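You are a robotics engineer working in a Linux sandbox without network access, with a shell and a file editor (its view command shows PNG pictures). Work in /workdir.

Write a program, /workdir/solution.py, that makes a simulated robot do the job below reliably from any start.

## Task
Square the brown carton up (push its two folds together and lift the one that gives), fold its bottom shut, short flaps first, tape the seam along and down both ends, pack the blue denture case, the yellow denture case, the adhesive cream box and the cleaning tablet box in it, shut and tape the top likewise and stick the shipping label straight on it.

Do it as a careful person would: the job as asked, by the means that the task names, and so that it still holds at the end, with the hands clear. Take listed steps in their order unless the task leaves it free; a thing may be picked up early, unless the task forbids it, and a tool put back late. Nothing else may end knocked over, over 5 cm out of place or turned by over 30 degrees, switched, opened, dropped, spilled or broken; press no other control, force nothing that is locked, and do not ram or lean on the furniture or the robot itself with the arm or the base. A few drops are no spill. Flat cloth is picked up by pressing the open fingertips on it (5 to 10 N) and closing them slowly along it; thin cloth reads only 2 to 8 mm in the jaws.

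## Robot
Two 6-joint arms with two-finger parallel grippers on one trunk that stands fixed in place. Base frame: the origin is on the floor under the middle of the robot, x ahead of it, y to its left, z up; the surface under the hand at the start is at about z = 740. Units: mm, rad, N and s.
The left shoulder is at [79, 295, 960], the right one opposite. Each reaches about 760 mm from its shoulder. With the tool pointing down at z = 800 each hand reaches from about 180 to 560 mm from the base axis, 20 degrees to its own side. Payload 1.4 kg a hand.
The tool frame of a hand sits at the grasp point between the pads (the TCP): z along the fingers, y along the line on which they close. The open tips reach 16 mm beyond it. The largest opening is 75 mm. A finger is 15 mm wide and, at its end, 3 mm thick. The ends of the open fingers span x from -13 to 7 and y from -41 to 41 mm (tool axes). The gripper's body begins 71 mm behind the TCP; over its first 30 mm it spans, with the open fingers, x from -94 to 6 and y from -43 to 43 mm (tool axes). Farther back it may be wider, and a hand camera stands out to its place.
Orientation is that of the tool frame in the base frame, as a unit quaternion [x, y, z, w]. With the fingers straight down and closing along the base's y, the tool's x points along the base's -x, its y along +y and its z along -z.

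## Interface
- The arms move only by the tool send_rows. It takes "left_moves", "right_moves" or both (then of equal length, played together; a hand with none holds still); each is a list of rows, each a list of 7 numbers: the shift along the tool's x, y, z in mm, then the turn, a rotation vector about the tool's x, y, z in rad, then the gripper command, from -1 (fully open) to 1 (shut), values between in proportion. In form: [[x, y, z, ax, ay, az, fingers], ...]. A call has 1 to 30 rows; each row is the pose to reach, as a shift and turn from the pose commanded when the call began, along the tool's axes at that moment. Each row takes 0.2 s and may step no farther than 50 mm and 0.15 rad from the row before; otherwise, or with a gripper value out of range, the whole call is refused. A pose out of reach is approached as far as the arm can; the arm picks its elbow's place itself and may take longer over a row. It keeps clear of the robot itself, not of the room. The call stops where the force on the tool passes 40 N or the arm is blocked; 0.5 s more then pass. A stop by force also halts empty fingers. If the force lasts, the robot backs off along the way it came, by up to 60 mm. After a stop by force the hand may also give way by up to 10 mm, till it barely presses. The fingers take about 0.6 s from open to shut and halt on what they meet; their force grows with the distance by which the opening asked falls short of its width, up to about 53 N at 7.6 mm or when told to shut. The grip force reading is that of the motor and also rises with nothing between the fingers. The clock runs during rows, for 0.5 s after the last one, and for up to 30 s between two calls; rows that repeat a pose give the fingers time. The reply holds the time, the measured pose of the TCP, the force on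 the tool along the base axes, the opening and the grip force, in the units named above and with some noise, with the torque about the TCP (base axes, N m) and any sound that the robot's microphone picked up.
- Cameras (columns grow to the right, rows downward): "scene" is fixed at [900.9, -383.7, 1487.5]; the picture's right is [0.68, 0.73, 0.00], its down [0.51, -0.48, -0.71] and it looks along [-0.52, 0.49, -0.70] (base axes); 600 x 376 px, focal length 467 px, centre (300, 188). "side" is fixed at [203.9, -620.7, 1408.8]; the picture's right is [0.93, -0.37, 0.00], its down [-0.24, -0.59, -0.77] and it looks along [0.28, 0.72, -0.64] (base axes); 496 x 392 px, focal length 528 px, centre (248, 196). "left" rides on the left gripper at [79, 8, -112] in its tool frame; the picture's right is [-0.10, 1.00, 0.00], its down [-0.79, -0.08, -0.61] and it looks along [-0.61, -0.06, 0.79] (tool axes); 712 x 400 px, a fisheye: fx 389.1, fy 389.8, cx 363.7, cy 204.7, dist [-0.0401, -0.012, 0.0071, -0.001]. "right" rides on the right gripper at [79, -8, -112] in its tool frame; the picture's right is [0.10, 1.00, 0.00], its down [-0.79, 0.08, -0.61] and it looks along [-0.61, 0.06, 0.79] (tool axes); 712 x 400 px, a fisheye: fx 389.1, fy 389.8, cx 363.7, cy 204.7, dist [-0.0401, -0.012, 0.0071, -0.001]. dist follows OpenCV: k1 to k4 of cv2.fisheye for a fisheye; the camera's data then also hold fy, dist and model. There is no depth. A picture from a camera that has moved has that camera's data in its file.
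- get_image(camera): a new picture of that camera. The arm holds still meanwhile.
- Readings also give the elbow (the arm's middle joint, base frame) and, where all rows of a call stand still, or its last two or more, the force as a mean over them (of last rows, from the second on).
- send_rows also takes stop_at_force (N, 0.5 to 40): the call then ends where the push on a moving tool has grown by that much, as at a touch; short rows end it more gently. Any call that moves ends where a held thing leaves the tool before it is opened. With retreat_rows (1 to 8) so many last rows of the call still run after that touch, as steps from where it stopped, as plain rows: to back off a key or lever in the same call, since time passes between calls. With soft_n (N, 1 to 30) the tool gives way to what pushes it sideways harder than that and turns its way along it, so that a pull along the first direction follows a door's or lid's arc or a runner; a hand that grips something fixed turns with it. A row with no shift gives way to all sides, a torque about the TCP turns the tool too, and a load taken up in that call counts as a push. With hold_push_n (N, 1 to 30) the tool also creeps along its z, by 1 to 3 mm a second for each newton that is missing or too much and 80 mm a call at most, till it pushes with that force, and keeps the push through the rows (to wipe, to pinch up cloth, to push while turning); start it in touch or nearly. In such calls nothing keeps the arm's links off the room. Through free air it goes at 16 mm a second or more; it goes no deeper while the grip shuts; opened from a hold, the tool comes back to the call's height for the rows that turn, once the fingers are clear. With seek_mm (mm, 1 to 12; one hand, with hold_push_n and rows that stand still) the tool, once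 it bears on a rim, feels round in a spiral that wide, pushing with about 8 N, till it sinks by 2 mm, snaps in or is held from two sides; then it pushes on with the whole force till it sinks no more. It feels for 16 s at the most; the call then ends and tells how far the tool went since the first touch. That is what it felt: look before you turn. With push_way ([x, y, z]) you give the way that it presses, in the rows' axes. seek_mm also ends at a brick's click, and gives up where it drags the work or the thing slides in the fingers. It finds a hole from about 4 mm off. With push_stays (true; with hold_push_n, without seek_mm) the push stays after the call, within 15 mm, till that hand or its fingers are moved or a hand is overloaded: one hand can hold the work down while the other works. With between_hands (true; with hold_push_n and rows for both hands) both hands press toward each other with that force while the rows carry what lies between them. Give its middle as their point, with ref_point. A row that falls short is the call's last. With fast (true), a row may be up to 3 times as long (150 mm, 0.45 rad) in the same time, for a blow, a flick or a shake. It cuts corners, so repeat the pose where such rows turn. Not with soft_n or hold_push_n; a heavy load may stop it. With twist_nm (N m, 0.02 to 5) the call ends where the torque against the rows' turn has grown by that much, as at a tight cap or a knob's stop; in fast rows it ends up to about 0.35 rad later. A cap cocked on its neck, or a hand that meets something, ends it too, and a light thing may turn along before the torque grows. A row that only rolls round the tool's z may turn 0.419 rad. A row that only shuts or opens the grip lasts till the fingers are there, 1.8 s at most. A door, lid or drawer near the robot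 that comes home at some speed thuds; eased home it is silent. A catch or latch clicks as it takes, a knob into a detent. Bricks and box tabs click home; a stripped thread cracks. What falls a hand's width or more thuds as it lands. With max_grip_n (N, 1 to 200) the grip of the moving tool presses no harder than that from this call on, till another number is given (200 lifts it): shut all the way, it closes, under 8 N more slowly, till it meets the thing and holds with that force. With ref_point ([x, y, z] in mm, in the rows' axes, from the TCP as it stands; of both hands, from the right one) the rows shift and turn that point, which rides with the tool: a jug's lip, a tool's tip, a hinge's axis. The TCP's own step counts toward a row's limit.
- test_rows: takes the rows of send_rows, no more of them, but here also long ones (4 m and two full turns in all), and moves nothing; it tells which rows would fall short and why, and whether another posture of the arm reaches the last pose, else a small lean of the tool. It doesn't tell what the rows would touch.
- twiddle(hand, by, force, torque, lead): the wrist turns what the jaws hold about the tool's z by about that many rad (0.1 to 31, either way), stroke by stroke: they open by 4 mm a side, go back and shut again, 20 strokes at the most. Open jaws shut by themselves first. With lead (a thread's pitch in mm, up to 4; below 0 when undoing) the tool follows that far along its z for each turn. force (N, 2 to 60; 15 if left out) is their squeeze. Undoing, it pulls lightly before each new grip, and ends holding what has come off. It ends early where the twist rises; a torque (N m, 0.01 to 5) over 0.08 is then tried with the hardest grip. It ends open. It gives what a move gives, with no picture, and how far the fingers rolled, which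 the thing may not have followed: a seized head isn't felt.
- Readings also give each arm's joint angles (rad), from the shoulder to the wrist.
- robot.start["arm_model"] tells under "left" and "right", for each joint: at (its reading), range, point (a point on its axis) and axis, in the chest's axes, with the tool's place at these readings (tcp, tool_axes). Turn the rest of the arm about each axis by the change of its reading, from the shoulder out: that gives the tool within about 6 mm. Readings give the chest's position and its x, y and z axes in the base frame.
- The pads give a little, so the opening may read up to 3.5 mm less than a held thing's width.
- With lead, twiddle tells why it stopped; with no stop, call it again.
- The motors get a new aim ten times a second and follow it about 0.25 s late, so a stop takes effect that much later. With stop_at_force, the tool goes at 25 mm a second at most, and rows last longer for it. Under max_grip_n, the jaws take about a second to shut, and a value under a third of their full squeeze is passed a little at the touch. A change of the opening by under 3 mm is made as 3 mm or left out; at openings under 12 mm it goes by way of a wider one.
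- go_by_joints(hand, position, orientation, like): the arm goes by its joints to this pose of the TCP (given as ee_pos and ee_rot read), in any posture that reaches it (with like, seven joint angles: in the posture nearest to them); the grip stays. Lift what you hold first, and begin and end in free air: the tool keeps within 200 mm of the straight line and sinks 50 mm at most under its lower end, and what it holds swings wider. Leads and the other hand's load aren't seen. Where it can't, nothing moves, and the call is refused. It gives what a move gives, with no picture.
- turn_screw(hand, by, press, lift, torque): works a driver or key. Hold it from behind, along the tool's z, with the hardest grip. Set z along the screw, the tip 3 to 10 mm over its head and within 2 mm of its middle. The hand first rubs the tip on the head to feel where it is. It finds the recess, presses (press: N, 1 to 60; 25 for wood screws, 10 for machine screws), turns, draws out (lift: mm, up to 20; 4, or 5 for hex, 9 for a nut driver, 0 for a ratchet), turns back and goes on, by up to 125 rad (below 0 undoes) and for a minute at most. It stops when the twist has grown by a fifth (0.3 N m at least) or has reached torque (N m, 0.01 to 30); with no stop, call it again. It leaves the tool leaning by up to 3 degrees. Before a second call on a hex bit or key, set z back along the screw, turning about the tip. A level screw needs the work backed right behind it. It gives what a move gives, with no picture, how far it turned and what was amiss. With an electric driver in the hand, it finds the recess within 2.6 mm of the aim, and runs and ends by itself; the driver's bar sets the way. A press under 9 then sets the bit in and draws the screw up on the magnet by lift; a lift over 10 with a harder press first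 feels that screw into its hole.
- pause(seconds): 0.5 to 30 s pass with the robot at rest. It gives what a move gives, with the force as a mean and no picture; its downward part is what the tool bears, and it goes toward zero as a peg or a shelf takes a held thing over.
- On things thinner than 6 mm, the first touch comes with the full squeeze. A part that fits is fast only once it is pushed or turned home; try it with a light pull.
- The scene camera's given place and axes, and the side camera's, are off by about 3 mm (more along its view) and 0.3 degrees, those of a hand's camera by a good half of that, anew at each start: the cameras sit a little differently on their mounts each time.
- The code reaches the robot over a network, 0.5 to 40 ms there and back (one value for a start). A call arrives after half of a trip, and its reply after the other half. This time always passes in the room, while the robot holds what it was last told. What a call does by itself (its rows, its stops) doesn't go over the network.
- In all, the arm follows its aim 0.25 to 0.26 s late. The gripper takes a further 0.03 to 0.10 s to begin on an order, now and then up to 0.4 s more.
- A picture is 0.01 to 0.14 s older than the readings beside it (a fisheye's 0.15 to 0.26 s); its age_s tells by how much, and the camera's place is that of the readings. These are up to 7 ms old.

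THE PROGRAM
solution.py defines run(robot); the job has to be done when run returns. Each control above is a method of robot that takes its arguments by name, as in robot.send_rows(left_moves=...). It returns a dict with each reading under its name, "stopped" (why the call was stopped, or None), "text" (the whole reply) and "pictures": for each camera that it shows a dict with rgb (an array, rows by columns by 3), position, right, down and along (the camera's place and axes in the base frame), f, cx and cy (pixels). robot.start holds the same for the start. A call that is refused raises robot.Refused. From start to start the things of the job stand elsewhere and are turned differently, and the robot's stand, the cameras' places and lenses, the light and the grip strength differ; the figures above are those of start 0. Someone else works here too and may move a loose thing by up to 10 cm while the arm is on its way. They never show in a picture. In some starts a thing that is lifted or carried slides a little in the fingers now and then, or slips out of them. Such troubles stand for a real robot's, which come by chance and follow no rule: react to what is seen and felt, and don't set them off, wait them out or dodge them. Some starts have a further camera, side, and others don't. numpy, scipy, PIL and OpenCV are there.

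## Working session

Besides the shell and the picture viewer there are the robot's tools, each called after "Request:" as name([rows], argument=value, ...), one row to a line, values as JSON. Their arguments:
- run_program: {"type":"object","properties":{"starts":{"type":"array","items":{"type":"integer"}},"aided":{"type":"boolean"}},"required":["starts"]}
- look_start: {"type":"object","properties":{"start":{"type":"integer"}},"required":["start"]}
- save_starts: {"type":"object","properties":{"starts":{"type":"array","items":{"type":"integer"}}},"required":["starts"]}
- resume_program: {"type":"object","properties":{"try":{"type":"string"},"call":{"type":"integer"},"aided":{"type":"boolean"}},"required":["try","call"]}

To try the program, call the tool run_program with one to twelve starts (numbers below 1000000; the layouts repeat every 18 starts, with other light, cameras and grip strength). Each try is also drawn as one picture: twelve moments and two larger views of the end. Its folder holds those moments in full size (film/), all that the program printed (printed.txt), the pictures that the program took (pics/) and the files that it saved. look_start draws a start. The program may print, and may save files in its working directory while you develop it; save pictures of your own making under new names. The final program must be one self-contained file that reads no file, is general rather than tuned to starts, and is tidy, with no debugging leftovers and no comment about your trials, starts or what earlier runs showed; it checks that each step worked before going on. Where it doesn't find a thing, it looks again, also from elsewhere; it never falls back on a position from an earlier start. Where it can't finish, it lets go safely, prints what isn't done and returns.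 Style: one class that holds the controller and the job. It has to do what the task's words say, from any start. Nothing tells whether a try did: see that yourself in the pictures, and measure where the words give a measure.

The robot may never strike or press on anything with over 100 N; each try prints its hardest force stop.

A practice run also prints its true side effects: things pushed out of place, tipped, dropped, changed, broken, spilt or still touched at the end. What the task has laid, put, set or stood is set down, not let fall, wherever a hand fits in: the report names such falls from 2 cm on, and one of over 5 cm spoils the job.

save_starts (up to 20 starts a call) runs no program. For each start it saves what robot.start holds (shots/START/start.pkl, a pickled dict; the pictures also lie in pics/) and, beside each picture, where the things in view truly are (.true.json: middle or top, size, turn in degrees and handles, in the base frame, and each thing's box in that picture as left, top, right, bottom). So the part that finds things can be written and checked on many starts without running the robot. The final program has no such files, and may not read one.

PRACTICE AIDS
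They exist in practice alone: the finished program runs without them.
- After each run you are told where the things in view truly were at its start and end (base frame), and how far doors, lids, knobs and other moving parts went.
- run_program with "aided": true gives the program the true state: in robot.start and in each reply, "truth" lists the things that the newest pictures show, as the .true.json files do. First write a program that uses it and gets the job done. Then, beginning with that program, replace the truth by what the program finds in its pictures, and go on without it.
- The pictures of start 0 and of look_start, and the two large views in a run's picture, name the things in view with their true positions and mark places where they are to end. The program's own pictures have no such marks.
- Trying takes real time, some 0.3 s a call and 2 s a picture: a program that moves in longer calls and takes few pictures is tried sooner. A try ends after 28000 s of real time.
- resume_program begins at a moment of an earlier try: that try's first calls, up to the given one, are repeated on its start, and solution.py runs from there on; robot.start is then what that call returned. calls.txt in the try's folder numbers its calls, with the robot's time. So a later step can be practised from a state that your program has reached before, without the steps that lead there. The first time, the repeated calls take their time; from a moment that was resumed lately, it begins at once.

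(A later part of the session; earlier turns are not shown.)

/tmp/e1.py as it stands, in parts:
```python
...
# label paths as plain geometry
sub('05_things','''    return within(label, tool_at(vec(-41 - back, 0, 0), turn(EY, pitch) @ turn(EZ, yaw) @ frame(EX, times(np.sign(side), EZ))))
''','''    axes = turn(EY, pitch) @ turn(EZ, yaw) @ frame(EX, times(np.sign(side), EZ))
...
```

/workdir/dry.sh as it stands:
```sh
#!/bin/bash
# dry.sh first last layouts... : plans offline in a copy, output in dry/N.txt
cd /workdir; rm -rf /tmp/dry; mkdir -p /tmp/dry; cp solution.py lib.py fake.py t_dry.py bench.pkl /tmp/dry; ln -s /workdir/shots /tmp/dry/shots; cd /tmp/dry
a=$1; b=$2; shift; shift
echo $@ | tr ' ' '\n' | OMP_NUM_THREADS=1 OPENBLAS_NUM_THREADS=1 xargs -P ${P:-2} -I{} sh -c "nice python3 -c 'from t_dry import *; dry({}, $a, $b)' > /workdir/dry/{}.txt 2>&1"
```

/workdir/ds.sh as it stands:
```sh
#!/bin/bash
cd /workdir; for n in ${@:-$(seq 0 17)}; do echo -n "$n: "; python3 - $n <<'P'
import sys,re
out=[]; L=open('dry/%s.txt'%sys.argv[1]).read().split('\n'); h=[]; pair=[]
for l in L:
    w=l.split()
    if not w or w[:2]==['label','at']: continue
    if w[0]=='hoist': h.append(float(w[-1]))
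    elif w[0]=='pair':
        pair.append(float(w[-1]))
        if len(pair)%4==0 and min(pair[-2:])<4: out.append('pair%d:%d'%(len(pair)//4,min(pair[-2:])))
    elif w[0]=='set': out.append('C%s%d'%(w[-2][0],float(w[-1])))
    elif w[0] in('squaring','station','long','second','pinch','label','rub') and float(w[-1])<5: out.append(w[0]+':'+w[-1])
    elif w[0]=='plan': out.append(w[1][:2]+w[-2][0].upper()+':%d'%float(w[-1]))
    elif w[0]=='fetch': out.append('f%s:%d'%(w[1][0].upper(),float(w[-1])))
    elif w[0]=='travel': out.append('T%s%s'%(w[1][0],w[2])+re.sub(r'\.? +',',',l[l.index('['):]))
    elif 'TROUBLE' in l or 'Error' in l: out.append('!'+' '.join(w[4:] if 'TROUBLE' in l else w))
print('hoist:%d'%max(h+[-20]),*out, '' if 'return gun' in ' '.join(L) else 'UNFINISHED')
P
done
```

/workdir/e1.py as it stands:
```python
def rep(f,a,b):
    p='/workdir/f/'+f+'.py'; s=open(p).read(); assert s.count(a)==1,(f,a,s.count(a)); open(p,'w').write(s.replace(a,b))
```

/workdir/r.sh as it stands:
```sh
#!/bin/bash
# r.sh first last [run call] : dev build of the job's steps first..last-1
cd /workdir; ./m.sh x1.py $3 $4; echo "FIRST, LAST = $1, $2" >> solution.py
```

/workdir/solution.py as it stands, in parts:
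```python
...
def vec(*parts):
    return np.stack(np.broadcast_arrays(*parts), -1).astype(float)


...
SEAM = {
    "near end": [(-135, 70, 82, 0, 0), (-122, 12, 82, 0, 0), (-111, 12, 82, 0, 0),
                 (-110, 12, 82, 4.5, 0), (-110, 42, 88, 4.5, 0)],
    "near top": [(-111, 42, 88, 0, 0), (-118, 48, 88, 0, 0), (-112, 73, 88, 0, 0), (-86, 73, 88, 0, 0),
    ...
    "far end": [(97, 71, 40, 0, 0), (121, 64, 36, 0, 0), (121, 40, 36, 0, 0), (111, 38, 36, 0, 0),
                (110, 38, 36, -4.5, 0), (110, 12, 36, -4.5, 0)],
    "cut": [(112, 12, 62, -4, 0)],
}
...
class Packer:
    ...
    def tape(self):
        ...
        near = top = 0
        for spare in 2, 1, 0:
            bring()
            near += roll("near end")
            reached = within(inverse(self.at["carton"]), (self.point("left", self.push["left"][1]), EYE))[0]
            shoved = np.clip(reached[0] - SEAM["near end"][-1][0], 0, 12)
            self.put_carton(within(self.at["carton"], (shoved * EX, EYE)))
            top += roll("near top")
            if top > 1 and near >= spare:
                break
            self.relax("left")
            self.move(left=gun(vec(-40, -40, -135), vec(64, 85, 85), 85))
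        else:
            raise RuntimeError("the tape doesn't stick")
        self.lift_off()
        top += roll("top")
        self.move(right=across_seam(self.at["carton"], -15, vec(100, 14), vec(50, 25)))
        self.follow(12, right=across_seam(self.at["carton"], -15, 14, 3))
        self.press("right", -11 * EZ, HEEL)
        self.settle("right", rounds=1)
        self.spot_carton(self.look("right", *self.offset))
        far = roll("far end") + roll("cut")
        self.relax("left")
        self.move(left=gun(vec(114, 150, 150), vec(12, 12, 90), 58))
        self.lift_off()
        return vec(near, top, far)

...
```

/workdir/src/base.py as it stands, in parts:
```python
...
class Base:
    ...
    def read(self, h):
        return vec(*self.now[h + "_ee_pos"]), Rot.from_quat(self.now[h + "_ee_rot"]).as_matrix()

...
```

View /workdir/v/a.png

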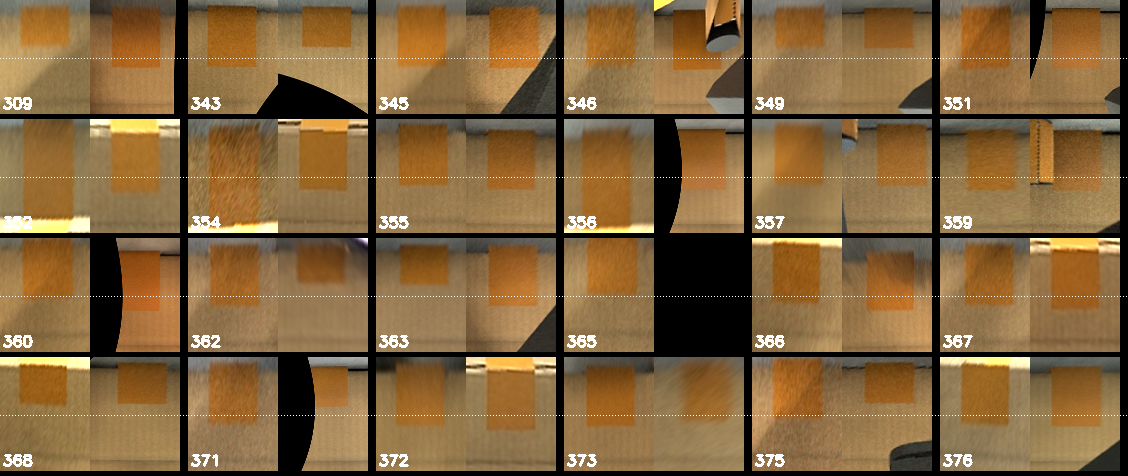

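```bash
cd /workdir; python3 - <<'EOF'
exec(open('/workdir/e1.py').read())
rep('05_things','''    "near end": [(-135, 70, 82, 0, 0), (-122, 12, 82, 0, 0), (-111, 12, 82, 0, 0),
                 (-110, 12, 82, 4.5, 0), (-110, 42, 88, 4.5, 0)],''','''    "near end": [(-135, 70, 82, 0, 0), (-122, 6, 82, 0, 0), (-111, 6, 82, 0, 0),
                 (-110, 6, 82, 4.5, 0), (-110, 9, 82, 4.5, 0), (-110, 42, 88, 4.5, 0)],''')
rep('05_things','''(110, 38, 36, -4.5, 0), (110, 12, 36, -4.5, 0)],
    "cut": [(112, 12, 62, -4, 0)],''','''(110, 38, 36, -4.5, 0), (110, 7, 36, -4.5, 0), (110, 4, 36, -4.5, 0)],
    "cut": [(112, 7, 62, -4, 0)],''')
rep('60_gun','vec(12, 12, 90), 58','vec(7, 7, 90), 58')
rep('60_gun','''            if top > 1 and near >= spare:
''','''            if top > 1 and near * ("snap" not in self.heard) >= spare:
''')
EOF
./r.sh 0 11 > /dev/null; cp solution.py src/dev_110.py; timeout 570 ./dry.sh 1 6 12 15; ./ds.sh 12 15 | cut -c1-200 | tail -n 20; grep -A1 -h station dry/12.txt dry/15.txt runs/109_start372/dbg.txt runs/109_start375/dbg.txt
```

```text
12: hoist:-10 squaring:-24.0 Cl0 UNFINISHED
15: hoist:-10 squaring:-33.0 Cr21 UNFINISHED
station [359.5 210.5  22.1   0.4] 11.8
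    [ 6.3 16.1  6.1 35. ] 0 [0.]
--
station [359.3 210.3  22.6   1.7] 15.2
    [ 9.3 16.2  9.6 35. ] 0 [0.]
--
station [366.4  15.8  22.    3.1] 50.7
    [26.3 35.  26.1 35. ] 0 [0.]
--
station [360.5   8.8  25.7   2.6] 57.0
    [29.9 34.8 29.8 35. ] 0 [0.]
--
station [360.2 203.3  24.1   0.3] 9.0
    [ 4.1 17.7  3.8 35. ] 0 [0.]
--
station [357.4 204.9  23.6   0. ] 7.0
    [ 2.3 17.5  2.2 35. ] 0 [0.]
--
station [396.6 211.7  24.8   8.3  13.2  43.4  -0.4] 14.1
    [14.6 14.7 14.8 35. ] [0.] [0.]
--
station [398.8 213.6  23.8   6.6  23.3  31.6   0.4] 14.4
    [13.8 13.8 14.1 35. ] [0.] [0.]
--
station [363.9  -1.2  22.6   2.3] 39.6
    [21.  21.2 20.9 35. ] 0 [0.]
--
station [372.1  20.   18.8  11.5] 38.0
    [23.6 35.  23.5 35. ] 0 [0.]
--
station [402.8  33.3  23.8   0.   37.8  34.1  -1. ] 63.4
    [31.5 32.6 35.  35. ] [0.] [0.]
--
station [403.   38.   23.7   0.2  34.5  37.6  -1. ] 63.4
    [31.5 33.3 35.  35. ] [0.] [0.]
```

```bash
cd /workdir && cat final.sh && ls src | tail -20 && ls runs | tail -5
```

```text
#!/bin/bash
cd /workdir; cat f/0*.py f/1*.py f/2*.py f/[3-8]*.py | grep -v '#DEV' > final.py; printf '\n\ndef run(robot):\n    Packer(robot).work()\n' >> final.py; wc final.py
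python3 - <<'P'
import ast,re,collections
s=open('/workdir/final.py').read(); t=ast.parse(s)
names=collections.Counter(re.findall(r'[A-Za-z_]\w*',s))
for n in ast.walk(t):
    if isinstance(n,ast.FunctionDef) and names[n.name]<2: print('unused',n.name)
loads={n.id for n in ast.walk(t) if isinstance(n,ast.Name) and isinstance(n.ctx,ast.Load)}|{n.attr for n in ast.walk(t) if isinstance(n,ast.Attribute) and isinstance(n.ctx,ast.Load)}
for n in ast.walk(t):
    if isinstance(n,ast.FunctionDef):
        if n.name not in loads: print('never loaded',n.name)
        L={m.id for m in ast.walk(n) if isinstance(m,ast.Name) and isinstance(m.ctx,ast.Load)}
        S={m.id for m in ast.walk(n) if isinstance(m,ast.Name) and isinstance(m.ctx,ast.Store)}|{a.arg for a in n.args.args}
        if S-L-{'_','self'}: print(n.name,n.lineno,S-L-{'_','self'})
for n in t.body:
    if isinstance(n,ast.Assign):
        for m in ast.walk(n):
            if isinstance(m,ast.Name) and isinstance(m.ctx,ast.Store) and m.id not in loads: print('unused const',m.id)
print('longest',sorted(map(len,s.split('\n')))[-10:], sum(len(l)>140 for l in s.split('\n')), sum(len(l)>120 for l in s.split('\n')))
P
f_099
f_099b
f_100
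f_104
f_107
f_108
final_100.py
final_104.py
final_107.py
final_108.py
flaps.py
fold.py
geo.py
gun.py
see.py
sq.py
square_hoist_old.py
t5.py
turn.py
turn_old2.py
109_start371
109_start372
109_start373
109_start375
109_start376
```

```bash
cd /workdir && ./final.sh && cp final.py src/final_110.py && rm -rf src/f_110 && cp -r f src/f_110 && cat final.py rec.py > solution.py && diff src/final_108.py src/final_110.py; cat rec.py; python3 -c "import ast;ast.parse(open('solution.py').read())"
```

```text
  2220  13817 114393 final.py
unused __init__
never loaded __init__
rest 1961 {'_slant', '_arm'}
rest 1975 {'_arm'}
rest 1990 {'_tilt'}
longest [119, 119, 120, 120, 120, 120, 120, 120, 120, 120] 0 0
331,332c331,332
<     "near end": [(-135, 70, 82, 0, 0), (-122, 12, 82, 0, 0), (-111, 12, 82, 0, 0),
<                  (-110, 12, 82, 4.5, 0), (-110, 42, 88, 4.5, 0)],
---
>     "near end": [(-135, 70, 82, 0, 0), (-122, 6, 82, 0, 0), (-111, 6, 82, 0, 0),
>                  (-110, 6, 82, 4.5, 0), (-110, 9, 82, 4.5, 0), (-110, 42, 88, 4.5, 0)],
337,338c337,338
<                 (110, 38, 36, -4.5, 0), (110, 12, 36, -4.5, 0)],
<     "cut": [(112, 12, 62, -4, 0)],
---
>                 (110, 38, 36, -4.5, 0), (110, 7, 36, -4.5, 0), (110, 4, 36, -4.5, 0)],
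>     "cut": [(112, 7, 62, -4, 0)],
1889c1889
<             if top > 1 and near >= spare:
---
>             if top > 1 and near * ("snap" not in self.heard) >= spare:
1904c1904
<         self.move(left=gun(vec(114, 150, 150), vec(12, 12, 90), 58))
---
>         self.move(left=gun(vec(114, 150, 150), vec(7, 7, 90), 58))


import pickle


class Rec:
    def __init__(self, robot):
        self.r, self.start, self.Refused, self.f = robot, robot.start, robot.Refused, open("rec.pkl", "wb")
        self.dump("start", {}, robot.start)

    def dump(self, name, a, out):
        if isinstance(out, dict):
            out = dict(out)
            if out.get("pictures"):
                out["pictures"] = {c: {**p, "rgb": cv2.imencode(".png", np.asarray(p["rgb"]))[1]} for c, p in out["pictures"].items()}
        pickle.dump((name, a, out), self.f); self.f.flush()

    def __getattr__(self, name):
        def f(**a):
            try:
                out = getattr(self.r, name)(**a)
            except self.Refused as e:
                self.dump(name, a, str(e))
                raise
            self.dump(name, a, out)
            return out
        return f


def run(robot):
    Packer(Rec(robot)).work()
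```

Request:
run_program(starts=[390,393,381,378,379,380,382,384,385,386,388,391])

```text
start 390: the program ran to its end; ended at 1451 s after 1061 calls; force stops 0; side effects: none; picture: runs/110_start390/film.png
truly, at the start (base frame, mm): blue denture case middle [419.0, 524.0, 758.0], turned -60.0 degrees; brown carton inside top [252.0, 359.0, 813.0], turned -59.0 degrees; yellow denture case middle [497.0, 419.0, 758.0], turned -50.0 degrees; adhesive cream box middle [444.0, 98.0, 752.0], turned -81.0 degrees; cleaning tablet box middle [572.0, 327.0, 757.0], turned 71.0 degrees; shipping label middle [563.0, 124.0, 815.0], turned -70.0 degrees; brown carton left wall middle [275.0, 402.0, 748.0], turned to 2.0 degrees (shut 90.0, open 0.0); brown carton left top flap middle [343.0, 444.0, 748.0], turned to 0.0 degrees (shut 90.0, open 0.0); brown carton left bottom flap middle [206.0, 361.0, 748.0], turned to 0.0 degrees (shut 90.0, open 0.0); brown carton front top flap middle [359.0, 424.0, 742.0], turned to 0.0 degrees (shut 90.0, open 0.0); brown carton front bottom flap middle [216.0, 337.0, 742.0], turned to 0.0 degrees (shut 90.0, open 0.0); brown carton back wall middle [360.0, 261.0, 751.0], turned to 178.0 degrees (shut 90.0, open 0.0); brown carton back top flap middle [432.0, 305.0, 751.0], turned to 0.0 degrees (shut 90.0, open 0.0); brown carton back bottom flap middle [289.0, 218.0, 751.0], turned to 0.0 degrees (shut 90.0, open 0.0); brown carton right wall middle [374.0, 240.0, 744.0], turned to 2.0 degrees (shut 90.0, open 0.0); brown carton right bottom flap middle [305.0, 198.0, 744.0], turned to -0.0 degrees (shut 90.0, open 0.0)
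truly, at the end (base frame, mm): brown carton middle [351.0, 234.0, 790.0], turned 24.0 degrees; cleaning tablet box middle [340.0, 192.0, 764.0], turned -158.0 degrees; shipping label middle [378.0, 168.0, 840.0], turned -67.0 degrees; red tape gun middle [196.0, 564.0, 769.0], turned 46.0 degrees; brown carton front top flap middle [365.0, 201.0, 838.0], turned to 90.1 degrees (shut 90.0, open 0.0); brown carton left top flap middle [324.0, 144.0, 834.0], turned to 89.8 degrees (shut 90.0, open 0.0); brown carton left wall middle [292.0, 129.0, 790.0], turned to 89.4 degrees (shut 90.0, open 0.0); brown carton back top flap middle [396.0, 135.0, 838.0], turned to 90.0 degrees (shut 90.0, open 0.0); brown carton right top flap middle [437.0, 192.0, 834.0], turned to 89.8 degrees (shut 90.0, open 0.0); brown carton right wall middle [469.0, 207.0, 790.0], turned to 89.4 degrees (shut 90.0, open 0.0); brown carton back wall middle [410.0, 103.0, 790.0], turned to 90.6 degrees (shut 90.0, open 0.0); door lever middle [-189.0, 413.0, 1021.0], turned to -0.0 degrees (shut 0.0, open 40.0); carton leaflet middle [592.0, 571.0, 873.0], turned -48.0 degrees
truly, parts that move: brown carton left wall turns from 90 (shut) to 0 (open) degrees: 2 at the start, 2 to 135 on the way, 89.4 at the end; brown carton left top flap turns from 90 (shut) to 0 (open) degrees: 0 at the start, 0 to 127.5 on the way, 89.8 at the end; brown carton left bottom flap turns from 90 (shut) to 0 (open) degrees: 0 at the start, 0 to 133.7 on the way, 89.7 at the end; brown carton front top flap turns from 90 (shut) to 0 (open) degrees: 0 at the start, -40.9 to 90.4 on the way, 90.1 at the end; brown carton front bottom flap turns from 90 (shut) to 0 (open) degrees: 0 at the start, -40.5 to 90.3 on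 the way, 90.1 at the end; brown carton back wall turns from 90 (shut) to 0 (open) degrees: 178 at the start, 45 to 178 on the way, 90.6 at the end; brown carton back top flap turns from 90 (shut) to 0 (open) degrees: 0 at the start, -40 to 90 on the way, 90 at the end; brown carton back bottom flap turns from 90 (shut) to 0 (open) degrees: 0 at the start, -45.5 to 89.6 on the way, 89.6 at the end

start 393: the program ran to its end; ended at 1442 s after 1026 calls; force stops 0; side effects: none; picture: runs/110_start393/film.png
truly, at the start (base frame, mm): brown carton middle [302.0, 140.0, 742.0], turned -83.0 degrees; blue denture case middle [500.0, 223.0, 758.0], turned -108.0 degrees; brown carton inside top [260.0, 135.0, 813.0], turned -83.0 degrees; yellow denture case middle [506.0, 123.0, 758.0], turned 10.0 degrees; adhesive cream box middle [371.0, -131.0, 752.0], turned 11.0 degrees; cleaning tablet box middle [504.0, -69.0, 757.0], turned 49.0 degrees; shipping label middle [497.0, -210.0, 815.0], turned -112.0 degrees; brown carton right wall middle [322.0, -24.0, 744.0], turned to 2.0 degrees (shut 90.0, open 0.0); brown carton back wall middle [318.0, 1.0, 751.0], turned to 178.0 degrees (shut 90.0, open 0.0); brown carton left top flap middle [378.0, 174.0, 748.0], turned to 0.0 degrees (shut 90.0, open 0.0); red tape gun middle [355.0, 354.0, 769.0], turned 4.0 degrees; brown carton right bottom flap middle [242.0, -34.0, 744.0], turned to -0.0 degrees (shut 90.0, open 0.0); brown carton left wall middle [299.0, 165.0, 748.0], turned to 2.0 degrees (shut 90.0, open 0.0); brown carton back bottom flap middle [235.0, -9.0, 751.0], turned to 0.0 degrees (shut 90.0, open 0.0); brown carton front top flap middle [385.0, 150.0, 742.0], turned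 to 0.0 degrees (shut 90.0, open 0.0); brown carton right top flap middle [401.0, -15.0, 744.0], turned to -0.0 degrees (shut 90.0, open 0.0)
truly, at the end (base frame, mm): brown carton middle [368.0, 106.0, 790.0], turned 24.0 degrees; shipping label middle [402.0, 39.0, 840.0], turned -67.0 degrees; red tape gun middle [357.0, 356.0, 769.0], turned 4.0 degrees; brown carton front top flap middle [383.0, 73.0, 838.0], turned to 90.2 degrees (shut 90.0, open 0.0); brown carton left top flap middle [342.0, 16.0, 834.0], turned to 89.8 degrees (shut 90.0, open 0.0); brown carton right top flap middle [453.0, 65.0, 834.0], turned to 89.8 degrees (shut 90.0, open 0.0); brown carton left wall middle [309.0, 1.0, 790.0], turned to 89.8 degrees (shut 90.0, open 0.0); brown carton back top flap middle [412.0, 7.0, 838.0], turned to 90.1 degrees (shut 90.0, open 0.0); brown carton right wall middle [486.0, 79.0, 790.0], turned to 89.8 degrees (shut 90.0, open 0.0); brown carton back wall middle [427.0, -25.0, 790.0], turned to 90.2 degrees (shut 90.0, open 0.0); door lever middle [-25.0, 502.0, 1021.0], turned to -0.0 degrees (shut 0.0, open 40.0)
truly, parts that move: brown carton right wall turns from 90 (shut) to 0 (open) degrees: 2 at the start, 2 to 135 on the way, 89.8 at the end; brown carton back wall turns from 90 (shut) to 0 (open) degrees: 178 at the start, 45 to 178 on the way, 90.2 at the end; brown carton left top flap turns from 90 (shut) to 0 (open) degrees: 0 at the start, 0 to 117.7 on the way, 89.8 at the end; brown carton right bottom flap turns from 90 (shut) to 0 (open) degrees: -0 at the start, -0 to 123.6 on the way, 89.7 at the end; brown carton left wall turns from 90 (shut) to 0 (open) degrees: 2 at the start, 2 to 135 on the way, 89.8 at the end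; brown carton back bottom flap turns from 90 (shut) to 0 (open) degrees: 0 at the start, -40.7 to 90.2 on the way, 90 at the end; brown carton front top flap turns from 90 (shut) to 0 (open) degrees: 0 at the start, -40.1 to 90.3 on the way, 90.2 at the end; brown carton right top flap turns from 90 (shut) to 0 (open) degrees: -0 at the start, -0 to 120 on the way, 89.8 at the end

start 381: the program ran to its end; ended at 1580 s after 1178 calls; force stops 0; side effects: none; picture: runs/110_start381/film.png
truly, at the start (base frame, mm): blue denture case middle [545.0, 272.0, 758.0], turned -75.0 degrees; brown carton inside top [306.0, 206.0, 813.0], turned -76.0 degrees; yellow denture case middle [557.0, 115.0, 758.0], turned -71.0 degrees; adhesive cream box middle [379.0, -65.0, 752.0], turned 47.0 degrees; cleaning tablet box middle [660.0, -66.0, 757.0], turned 113.0 degrees; shipping label middle [522.0, -109.0, 815.0], turned -85.0 degrees; brown carton left bottom flap middle [263.0, 221.0, 748.0], turned to 0.0 degrees (shut 90.0, open 0.0); brown carton left wall middle [340.0, 241.0, 748.0], turned to 2.0 degrees (shut 90.0, open 0.0); brown carton front bottom flap middle [265.0, 196.0, 742.0], turned to 0.0 degrees (shut 90.0, open 0.0); brown carton left top flap middle [418.0, 260.0, 748.0], turned to 0.0 degrees (shut 90.0, open 0.0); brown carton front top flap middle [428.0, 237.0, 742.0], turned to 0.0 degrees (shut 90.0, open 0.0); brown carton back wall middle [381.0, 81.0, 751.0], turned to 178.0 degrees (shut 90.0, open 0.0); brown carton back bottom flap middle [299.0, 60.0, 751.0], turned to 0.0 degrees (shut 90.0, open 0.0); red tape gun middle [420.0, 433.0, 769.0], turned 4.0 degrees; brown carton right bottom flap middle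 [309.0, 37.0, 744.0], turned to -0.0 degrees (shut 90.0, open 0.0); brown carton back top flap middle [462.0, 101.0, 751.0], turned to 0.0 degrees (shut 90.0, open 0.0)
truly, at the end (base frame, mm): brown carton middle [374.0, 104.0, 790.0], turned 27.0 degrees; shipping label middle [406.0, 42.0, 840.0], turned -63.0 degrees; red tape gun middle [420.0, 433.0, 769.0], turned 4.0 degrees; brown carton front top flap middle [391.0, 73.0, 838.0], turned to 90.3 degrees (shut 90.0, open 0.0); brown carton right top flap middle [462.0, 69.0, 834.0], turned to 89.9 degrees (shut 90.0, open 0.0); brown carton right wall middle [493.0, 85.0, 790.0], turned to 89.8 degrees (shut 90.0, open 0.0); brown carton left top flap middle [353.0, 13.0, 834.0], turned to 89.9 degrees (shut 90.0, open 0.0); brown carton back top flap middle [424.0, 8.0, 838.0], turned to 90.3 degrees (shut 90.0, open 0.0); brown carton left wall middle [321.0, -4.0, 790.0], turned to 89.8 degrees (shut 90.0, open 0.0); brown carton back wall middle [440.0, -23.0, 790.0], turned to 90.2 degrees (shut 90.0, open 0.0); carton leaflet middle [716.0, 263.0, 873.0], turned -82.0 degrees; door lever middle [-7.0, 556.0, 1021.0], turned to -0.0 degrees (shut 0.0, open 40.0)
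truly, parts that move: brown carton left bottom flap turns from 90 (shut) to 0 (open) degrees: 0 at the start, 0 to 119.4 on the way, 89.7 at the end; brown carton left wall turns from 90 (shut) to 0 (open) degrees: 2 at the start, 2 to 135 on the way, 89.8 at the end; brown carton front bottom flap turns from 90 (shut) to 0 (open) degrees: 0 at the start, -40.8 to 90.3 on the way, 90.1 at the end; brown carton left top flap turns from 90 (shut) to 0 (open) degrees: 0 at the start, 0 to 121.1 on the way, 89.9 at the end; brown carton front top flap turns from 90 (shut) to 0 (open) degrees: 0 at the start, -40.6 to 90.3 on the way, 90.3 at the end; brown carton back wall turns from 90 (shut) to 0 (open) degrees: 178 at the start, 45 to 178 on the way, 90.2 at the end; brown carton back bottom flap turns from 90 (shut) to 0 (open) degrees: 0 at the start, -40.7 to 90.1 on the way, 90 at the end; brown carton right bottom flap turns from 90 (shut) to 0 (open) degrees: -0 at the start, -0 to 122.5 on the way, 89.7 at the end

start 378: the program ran to its end; ended at 1516 s after 1072 calls; force stops 0; side effects: none; picture: runs/110_start378/film.png
truly, at the start (base frame, mm): blue denture case middle [627.0, 194.0, 758.0], turned 95.0 degrees; brown carton inside top [423.0, 158.0, 813.0], turned -91.0 degrees; yellow denture case middle [643.0, 62.0, 758.0], turned -94.0 degrees; adhesive cream box middle [455.0, -221.0, 752.0], turned 178.0 degrees; cleaning tablet box middle [374.0, -121.0, 757.0], turned -22.0 degrees; shipping label middle [571.0, -196.0, 815.0], turned -91.0 degrees; brown carton left bottom flap middle [386.0, 184.0, 748.0], turned to 0.0 degrees (shut 90.0, open 0.0); brown carton front bottom flap middle [381.0, 159.0,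 742.0], turned to 0.0 degrees (shut 90.0, open 0.0); brown carton back bottom flap middle [378.0, 19.0, 751.0], turned to 0.0 degrees (shut 90.0, open 0.0); brown carton left wall middle [466.0, 182.0, 748.0], turned to 2.0 degrees (shut 90.0, open 0.0); brown carton right bottom flap middle [381.0, -7.0, 744.0], turned to -0.0 degrees (shut 90.0, open 0.0); brown carton back wall middle [462.0, 17.0, 751.0], turned to 178.0 degrees (shut 90.0, open 0.0); brown carton right wall middle [461.0, -9.0, 744.0], turned to 2.0 degrees (shut 90.0, open 0.0); brown carton left top flap middle [546.0, 180.0, 748.0], turned to 0.0 degrees (shut 90.0, open 0.0); brown carton front top flap middle [549.0, 154.0, 742.0], turned to 0.0 degrees (shut 90.0, open 0.0); brown carton back top flap middle [545.0, 15.0, 751.0], turned to 0.0 degrees (shut 90.0, open 0.0)
truly, at the end (base frame, mm): brown carton middle [388.0, 109.0, 790.0], turned 27.0 degrees; shipping label middle [420.0, 44.0, 840.0], turned -64.0 degrees; brown carton front top flap middle [404.0, 77.0, 838.0], turned to 90.2 degrees (shut 90.0, open 0.0); brown carton left top flap middle [365.0, 18.0, 834.0], turned to 89.9 degrees (shut 90.0, open 0.0); brown carton right top flap middle [474.0, 72.0, 834.0], turned to 89.9 degrees (shut 90.0, open 0.0); red tape gun middle [516.0, 369.0, 769.0], turned 3.0 degrees; brown carton back top flap middle [436.0, 13.0, 838.0], turned to 90.0 degrees (shut 90.0, open 0.0); brown carton left wall middle [333.0, 2.0, 790.0], turned to 89.9 degrees (shut 90.0, open 0.0); brown carton right wall middle [506.0, 88.0, 790.0], turned to 89.9 degrees (shut 90.0, open 0.0); brown carton back wall middle [452.0, -19.0, 790.0], turned to 90.1 degrees (shut 90.0, open 0.0); door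 lever middle [117.0, 522.0, 1021.0], turned to -0.0 degrees (shut 0.0, open 40.0)
truly, parts that move: brown carton left bottom flap turns from 90 (shut) to 0 (open) degrees: 0 at the start, 0 to 129.1 on the way, 89.7 at the end; brown carton front bottom flap turns from 90 (shut) to 0 (open) degrees: 0 at the start, -41.1 to 90.3 on the way, 90.1 at the end; brown carton back bottom flap turns from 90 (shut) to 0 (open) degrees: 0 at the start, -40.1 to 89.9 on the way, 89.9 at the end; brown carton left wall turns from 90 (shut) to 0 (open) degrees: 2 at the start, 2 to 135 on the way, 89.9 at the end; brown carton right bottom flap turns from 90 (shut) to 0 (open) degrees: -0 at the start, -0 to 126.8 on the way, 89.7 at the end; brown carton back wall turns from 90 (shut) to 0 (open) degrees: 178 at the start, 45 to 178 on the way, 90.1 at the end; brown carton right wall turns from 90 (shut) to 0 (open) degrees: 2 at the start, 2 to 135 on the way, 89.9 at the end; brown carton left top flap turns from 90 (shut) to 0 (open) degrees: 0 at the start, 0 to 128.1 on the way, 89.9 at the end

start 379: the program ran to its end; ended at 1585 s after 1123 calls; force stops 0; side effects: none; picture: runs/110_start379/film.png
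truly, at the start (base frame, mm): blue denture case middle [654.0, 243.0, 758.0], turned -100.0 degrees; brown carton inside top [388.0, 163.0, 813.0], turned -74.0 degrees; yellow denture case middle [638.0, 110.0, 758.0], turned -86.0 degrees; adhesive cream box middle [358.0, -191.0, 752.0], turned -176.0 degrees; cleaning tablet box middle [685.0, -70.0, 757.0], turned 149.0 degrees; shipping label middle [636.0, -207.0, 815.0], turned -104.0 degrees; brown carton left bottom flap middle [344.0, 177.0, 748.0], turned to 0.0 degrees (shut 90.0, open 0.0); brown carton front bottom flap middle [348.0, 152.0, 742.0], turned to 0.0 degrees (shut 90.0, open 0.0); brown carton left wall middle [421.0, 199.0, 748.0], turned to 2.0 degrees (shut 90.0, open 0.0); brown carton left top flap middle [498.0, 220.0, 748.0], turned to 0.0 degrees (shut 90.0, open 0.0); brown carton front top flap middle [509.0, 197.0, 742.0], turned to 0.0 degrees (shut 90.0, open 0.0); brown carton back bottom flap middle [385.0, 17.0, 751.0], turned to 0.0 degrees (shut 90.0, open 0.0); brown carton back wall middle [466.0, 40.0, 751.0], turned to 178.0 degrees (shut 90.0, open 0.0); brown carton right bottom flap middle [396.0, -6.0, 744.0], turned to -0.0 degrees (shut 90.0, open 0.0); brown carton right wall middle [473.0, 15.0, 744.0], turned to 2.0 degrees (shut 90.0, open 0.0); brown carton back top flap middle [547.0, 63.0, 751.0], turned to 0.0 degrees (shut 90.0, open 0.0)
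truly, at the end (base frame, mm): brown carton middle [385.0, 100.0, 790.0], turned 27.0 degrees; shipping label middle [418.0, 38.0, 840.0], turned -63.0 degrees; brown carton front top flap middle [401.0, 68.0, 838.0], turned to 90.3 degrees (shut 90.0, open 0.0); brown carton right top flap middle [472.0, 63.0, 834.0], turned to 90.0 degrees (shut 90.0, open 0.0); brown carton right wall middle [504.0, 79.0, 790.0], turned to 89.7 degrees (shut 90.0, open 0.0); brown carton back top flap middle [434.0, 3.0, 838.0], turned to 90.2 degrees (shut 90.0, open 0.0); brown carton left top flap middle [363.0, 8.0, 834.0], turned to 90.0 degrees (shut 90.0, open 0.0); red tape gun middle [543.0, 379.0, 769.0], turned -2.0 degrees; brown carton back wall middle [450.0, -28.0, 790.0], turned to 90.3 degrees (shut 90.0, open 0.0); brown carton left wall middle [331.0, -8.0, 790.0], turned to 89.7 degrees (shut 90.0, open 0.0); door lever middle [138.0, 553.0, 1021.0], turned to -0.0 degrees (shut 0.0, open 40.0); carton leaflet middle [806.0, 189.0, 873.0], turned -95.0 degrees
truly, parts that move: brown carton left bottom flap turns from 90 (shut) to 0 (open) degrees: 0 at the start, 0 to 123.6 on the way, 89.7 at the end; brown carton front bottom flap turns from 90 (shut) to 0 (open) degrees: 0 at the start, -40.8 to 90.3 on the way, 89.9 at the end; brown carton left wall turns from 90 (shut) to 0 (open) degrees: 2 at the start, 2 to 135 on the way, 89.7 at the end; brown carton left top flap turns from 90 (shut) to 0 (open) degrees: 0 at the start, 0 to 126.7 on the way, 90 at the end; brown carton front top flap turns from 90 (shut) to 0 (open) degrees: 0 at the start, -40.5 to 90.3 on the way, 90.3 at the end; brown carton back bottom flap turns from 90 (shut) to 0 (open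) degrees: 0 at the start, -39.7 to 90 on the way, 90 at the end; brown carton back wall turns from 90 (shut) to 0 (open) degrees: 178 at the start, 45 to 178 on the way, 90.3 at the end; brown carton right bottom flap turns from 90 (shut) to 0 (open) degrees: -0 at the start, -0 to 126.4 on the way, 89.7 at the end

start 380: the program ran to its end; ended at 1418 s after 1026 calls; force stops 0; side effects: none; picture: runs/110_start380/film.png
truly, at the start (base frame, mm): blue denture case middle [592.0, 206.0, 758.0], turned -112.0 degrees; brown carton inside top [325.0, 122.0, 813.0], turned -102.0 degrees; yellow denture case middle [577.0, 57.0, 758.0], turned -8.0 degrees; adhesive cream box middle [374.0, -207.0, 752.0], turned 148.0 degrees; cleaning tablet box middle [511.0, -46.0, 757.0], turned -92.0 degrees; shipping label middle [535.0, -207.0, 815.0], turned -126.0 degrees; brown carton left bottom flap middle [293.0, 154.0, 748.0], turned to 0.0 degrees (shut 90.0, open 0.0); brown carton front bottom flap middle [284.0, 130.0, 742.0], turned to 0.0 degrees (shut 90.0, open 0.0); brown carton left wall middle [371.0, 138.0, 748.0], turned to 2.0 degrees (shut 90.0, open 0.0); brown carton left top flap middle [449.0, 122.0, 748.0], turned to 0.0 degrees (shut 90.0, open 0.0); brown carton back bottom flap middle [255.0, -7.0, 751.0], turned to 0.0 degrees (shut 90.0, open 0.0); brown carton front top flap middle [448.0, 96.0, 742.0], turned to 0.0 degrees (shut 90.0, open 0.0); brown carton back wall middle [337.0, -24.0, 751.0], turned to 178.0 degrees (shut 90.0, open 0.0); brown carton right bottom flap middle [254.0, -32.0, 744.0], turned to -0.0 degrees (shut 90.0, open 0.0); brown carton right wall middle [332.0, -48.0, 744.0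], turned to 2.0 degrees (shut 90.0, open 0.0); brown carton back top flap middle [419.0, -41.0, 751.0], turned to 0.0 degrees (shut 90.0, open 0.0)
truly, at the end (base frame, mm): brown carton middle [370.0, 103.0, 790.0], turned 27.0 degrees; shipping label middle [412.0, 41.0, 840.0], turned -63.0 degrees; brown carton front top flap middle [386.0, 71.0, 838.0], turned to 90.2 degrees (shut 90.0, open 0.0); brown carton right top flap middle [459.0, 67.0, 834.0], turned to 89.9 degrees (shut 90.0, open 0.0); brown carton right wall middle [490.0, 84.0, 790.0], turned to 88.6 degrees (shut 90.0, open 0.0); brown carton back top flap middle [422.0, 8.0, 838.0], turned to 90.1 degrees (shut 90.0, open 0.0); brown carton left top flap middle [350.0, 12.0, 834.0], turned to 89.9 degrees (shut 90.0, open 0.0); red tape gun middle [459.0, 374.0, 769.0], turned 3.0 degrees; brown carton left wall middle [318.0, -5.0, 790.0], turned to 88.6 degrees (shut 90.0, open 0.0); brown carton back wall middle [439.0, -24.0, 790.0], turned to 91.4 degrees (shut 90.0, open 0.0); door lever middle [77.0, 525.0, 1021.0], turned to -0.0 degrees (shut 0.0, open 40.0); carton leaflet middle [751.0, 124.0, 873.0], turned -94.0 degrees
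truly, parts that move: brown carton left bottom flap turns from 90 (shut) to 0 (open) degrees: 0 at the start, 0 to 125 on the way, 89.7 at the end; brown carton front bottom flap turns from 90 (shut) to 0 (open) degrees: 0 at the start, -41.2 to 90.3 on the way, 89.9 at the end; brown carton left wall turns from 90 (shut) to 0 (open) degrees: 2 at the start, 2 to 135 on the way, 88.6 at the end; brown carton left top flap turns from 90 (shut) to 0 (open) degrees: 0 at the start, 0 to 131.7 on the way, 89.9 at the end; brown carton back bottom flap turns from 90 (shut) to 0 (open) degrees: 0 at the start, -40.4 to 89.9 on the way, 89.9 at the end; brown carton front top flap turns from 90 (shut) to 0 (open) degrees: 0 at the start, -41.4 to 90.3 on the way, 90.2 at the end; brown carton back wall turns from 90 (shut) to 0 (open) degrees: 178 at the start, 45 to 178 on the way, 91.4 at the end; brown carton right bottom flap turns from 90 (shut) to 0 (open) degrees: -0 at the start, -0 to 122.4 on the way, 89.7 at the end

start 382: the program ran to its end; ended at 1663 s after 1156 calls; force stops 0; side effects: none; picture: runs/110_start382/film.png
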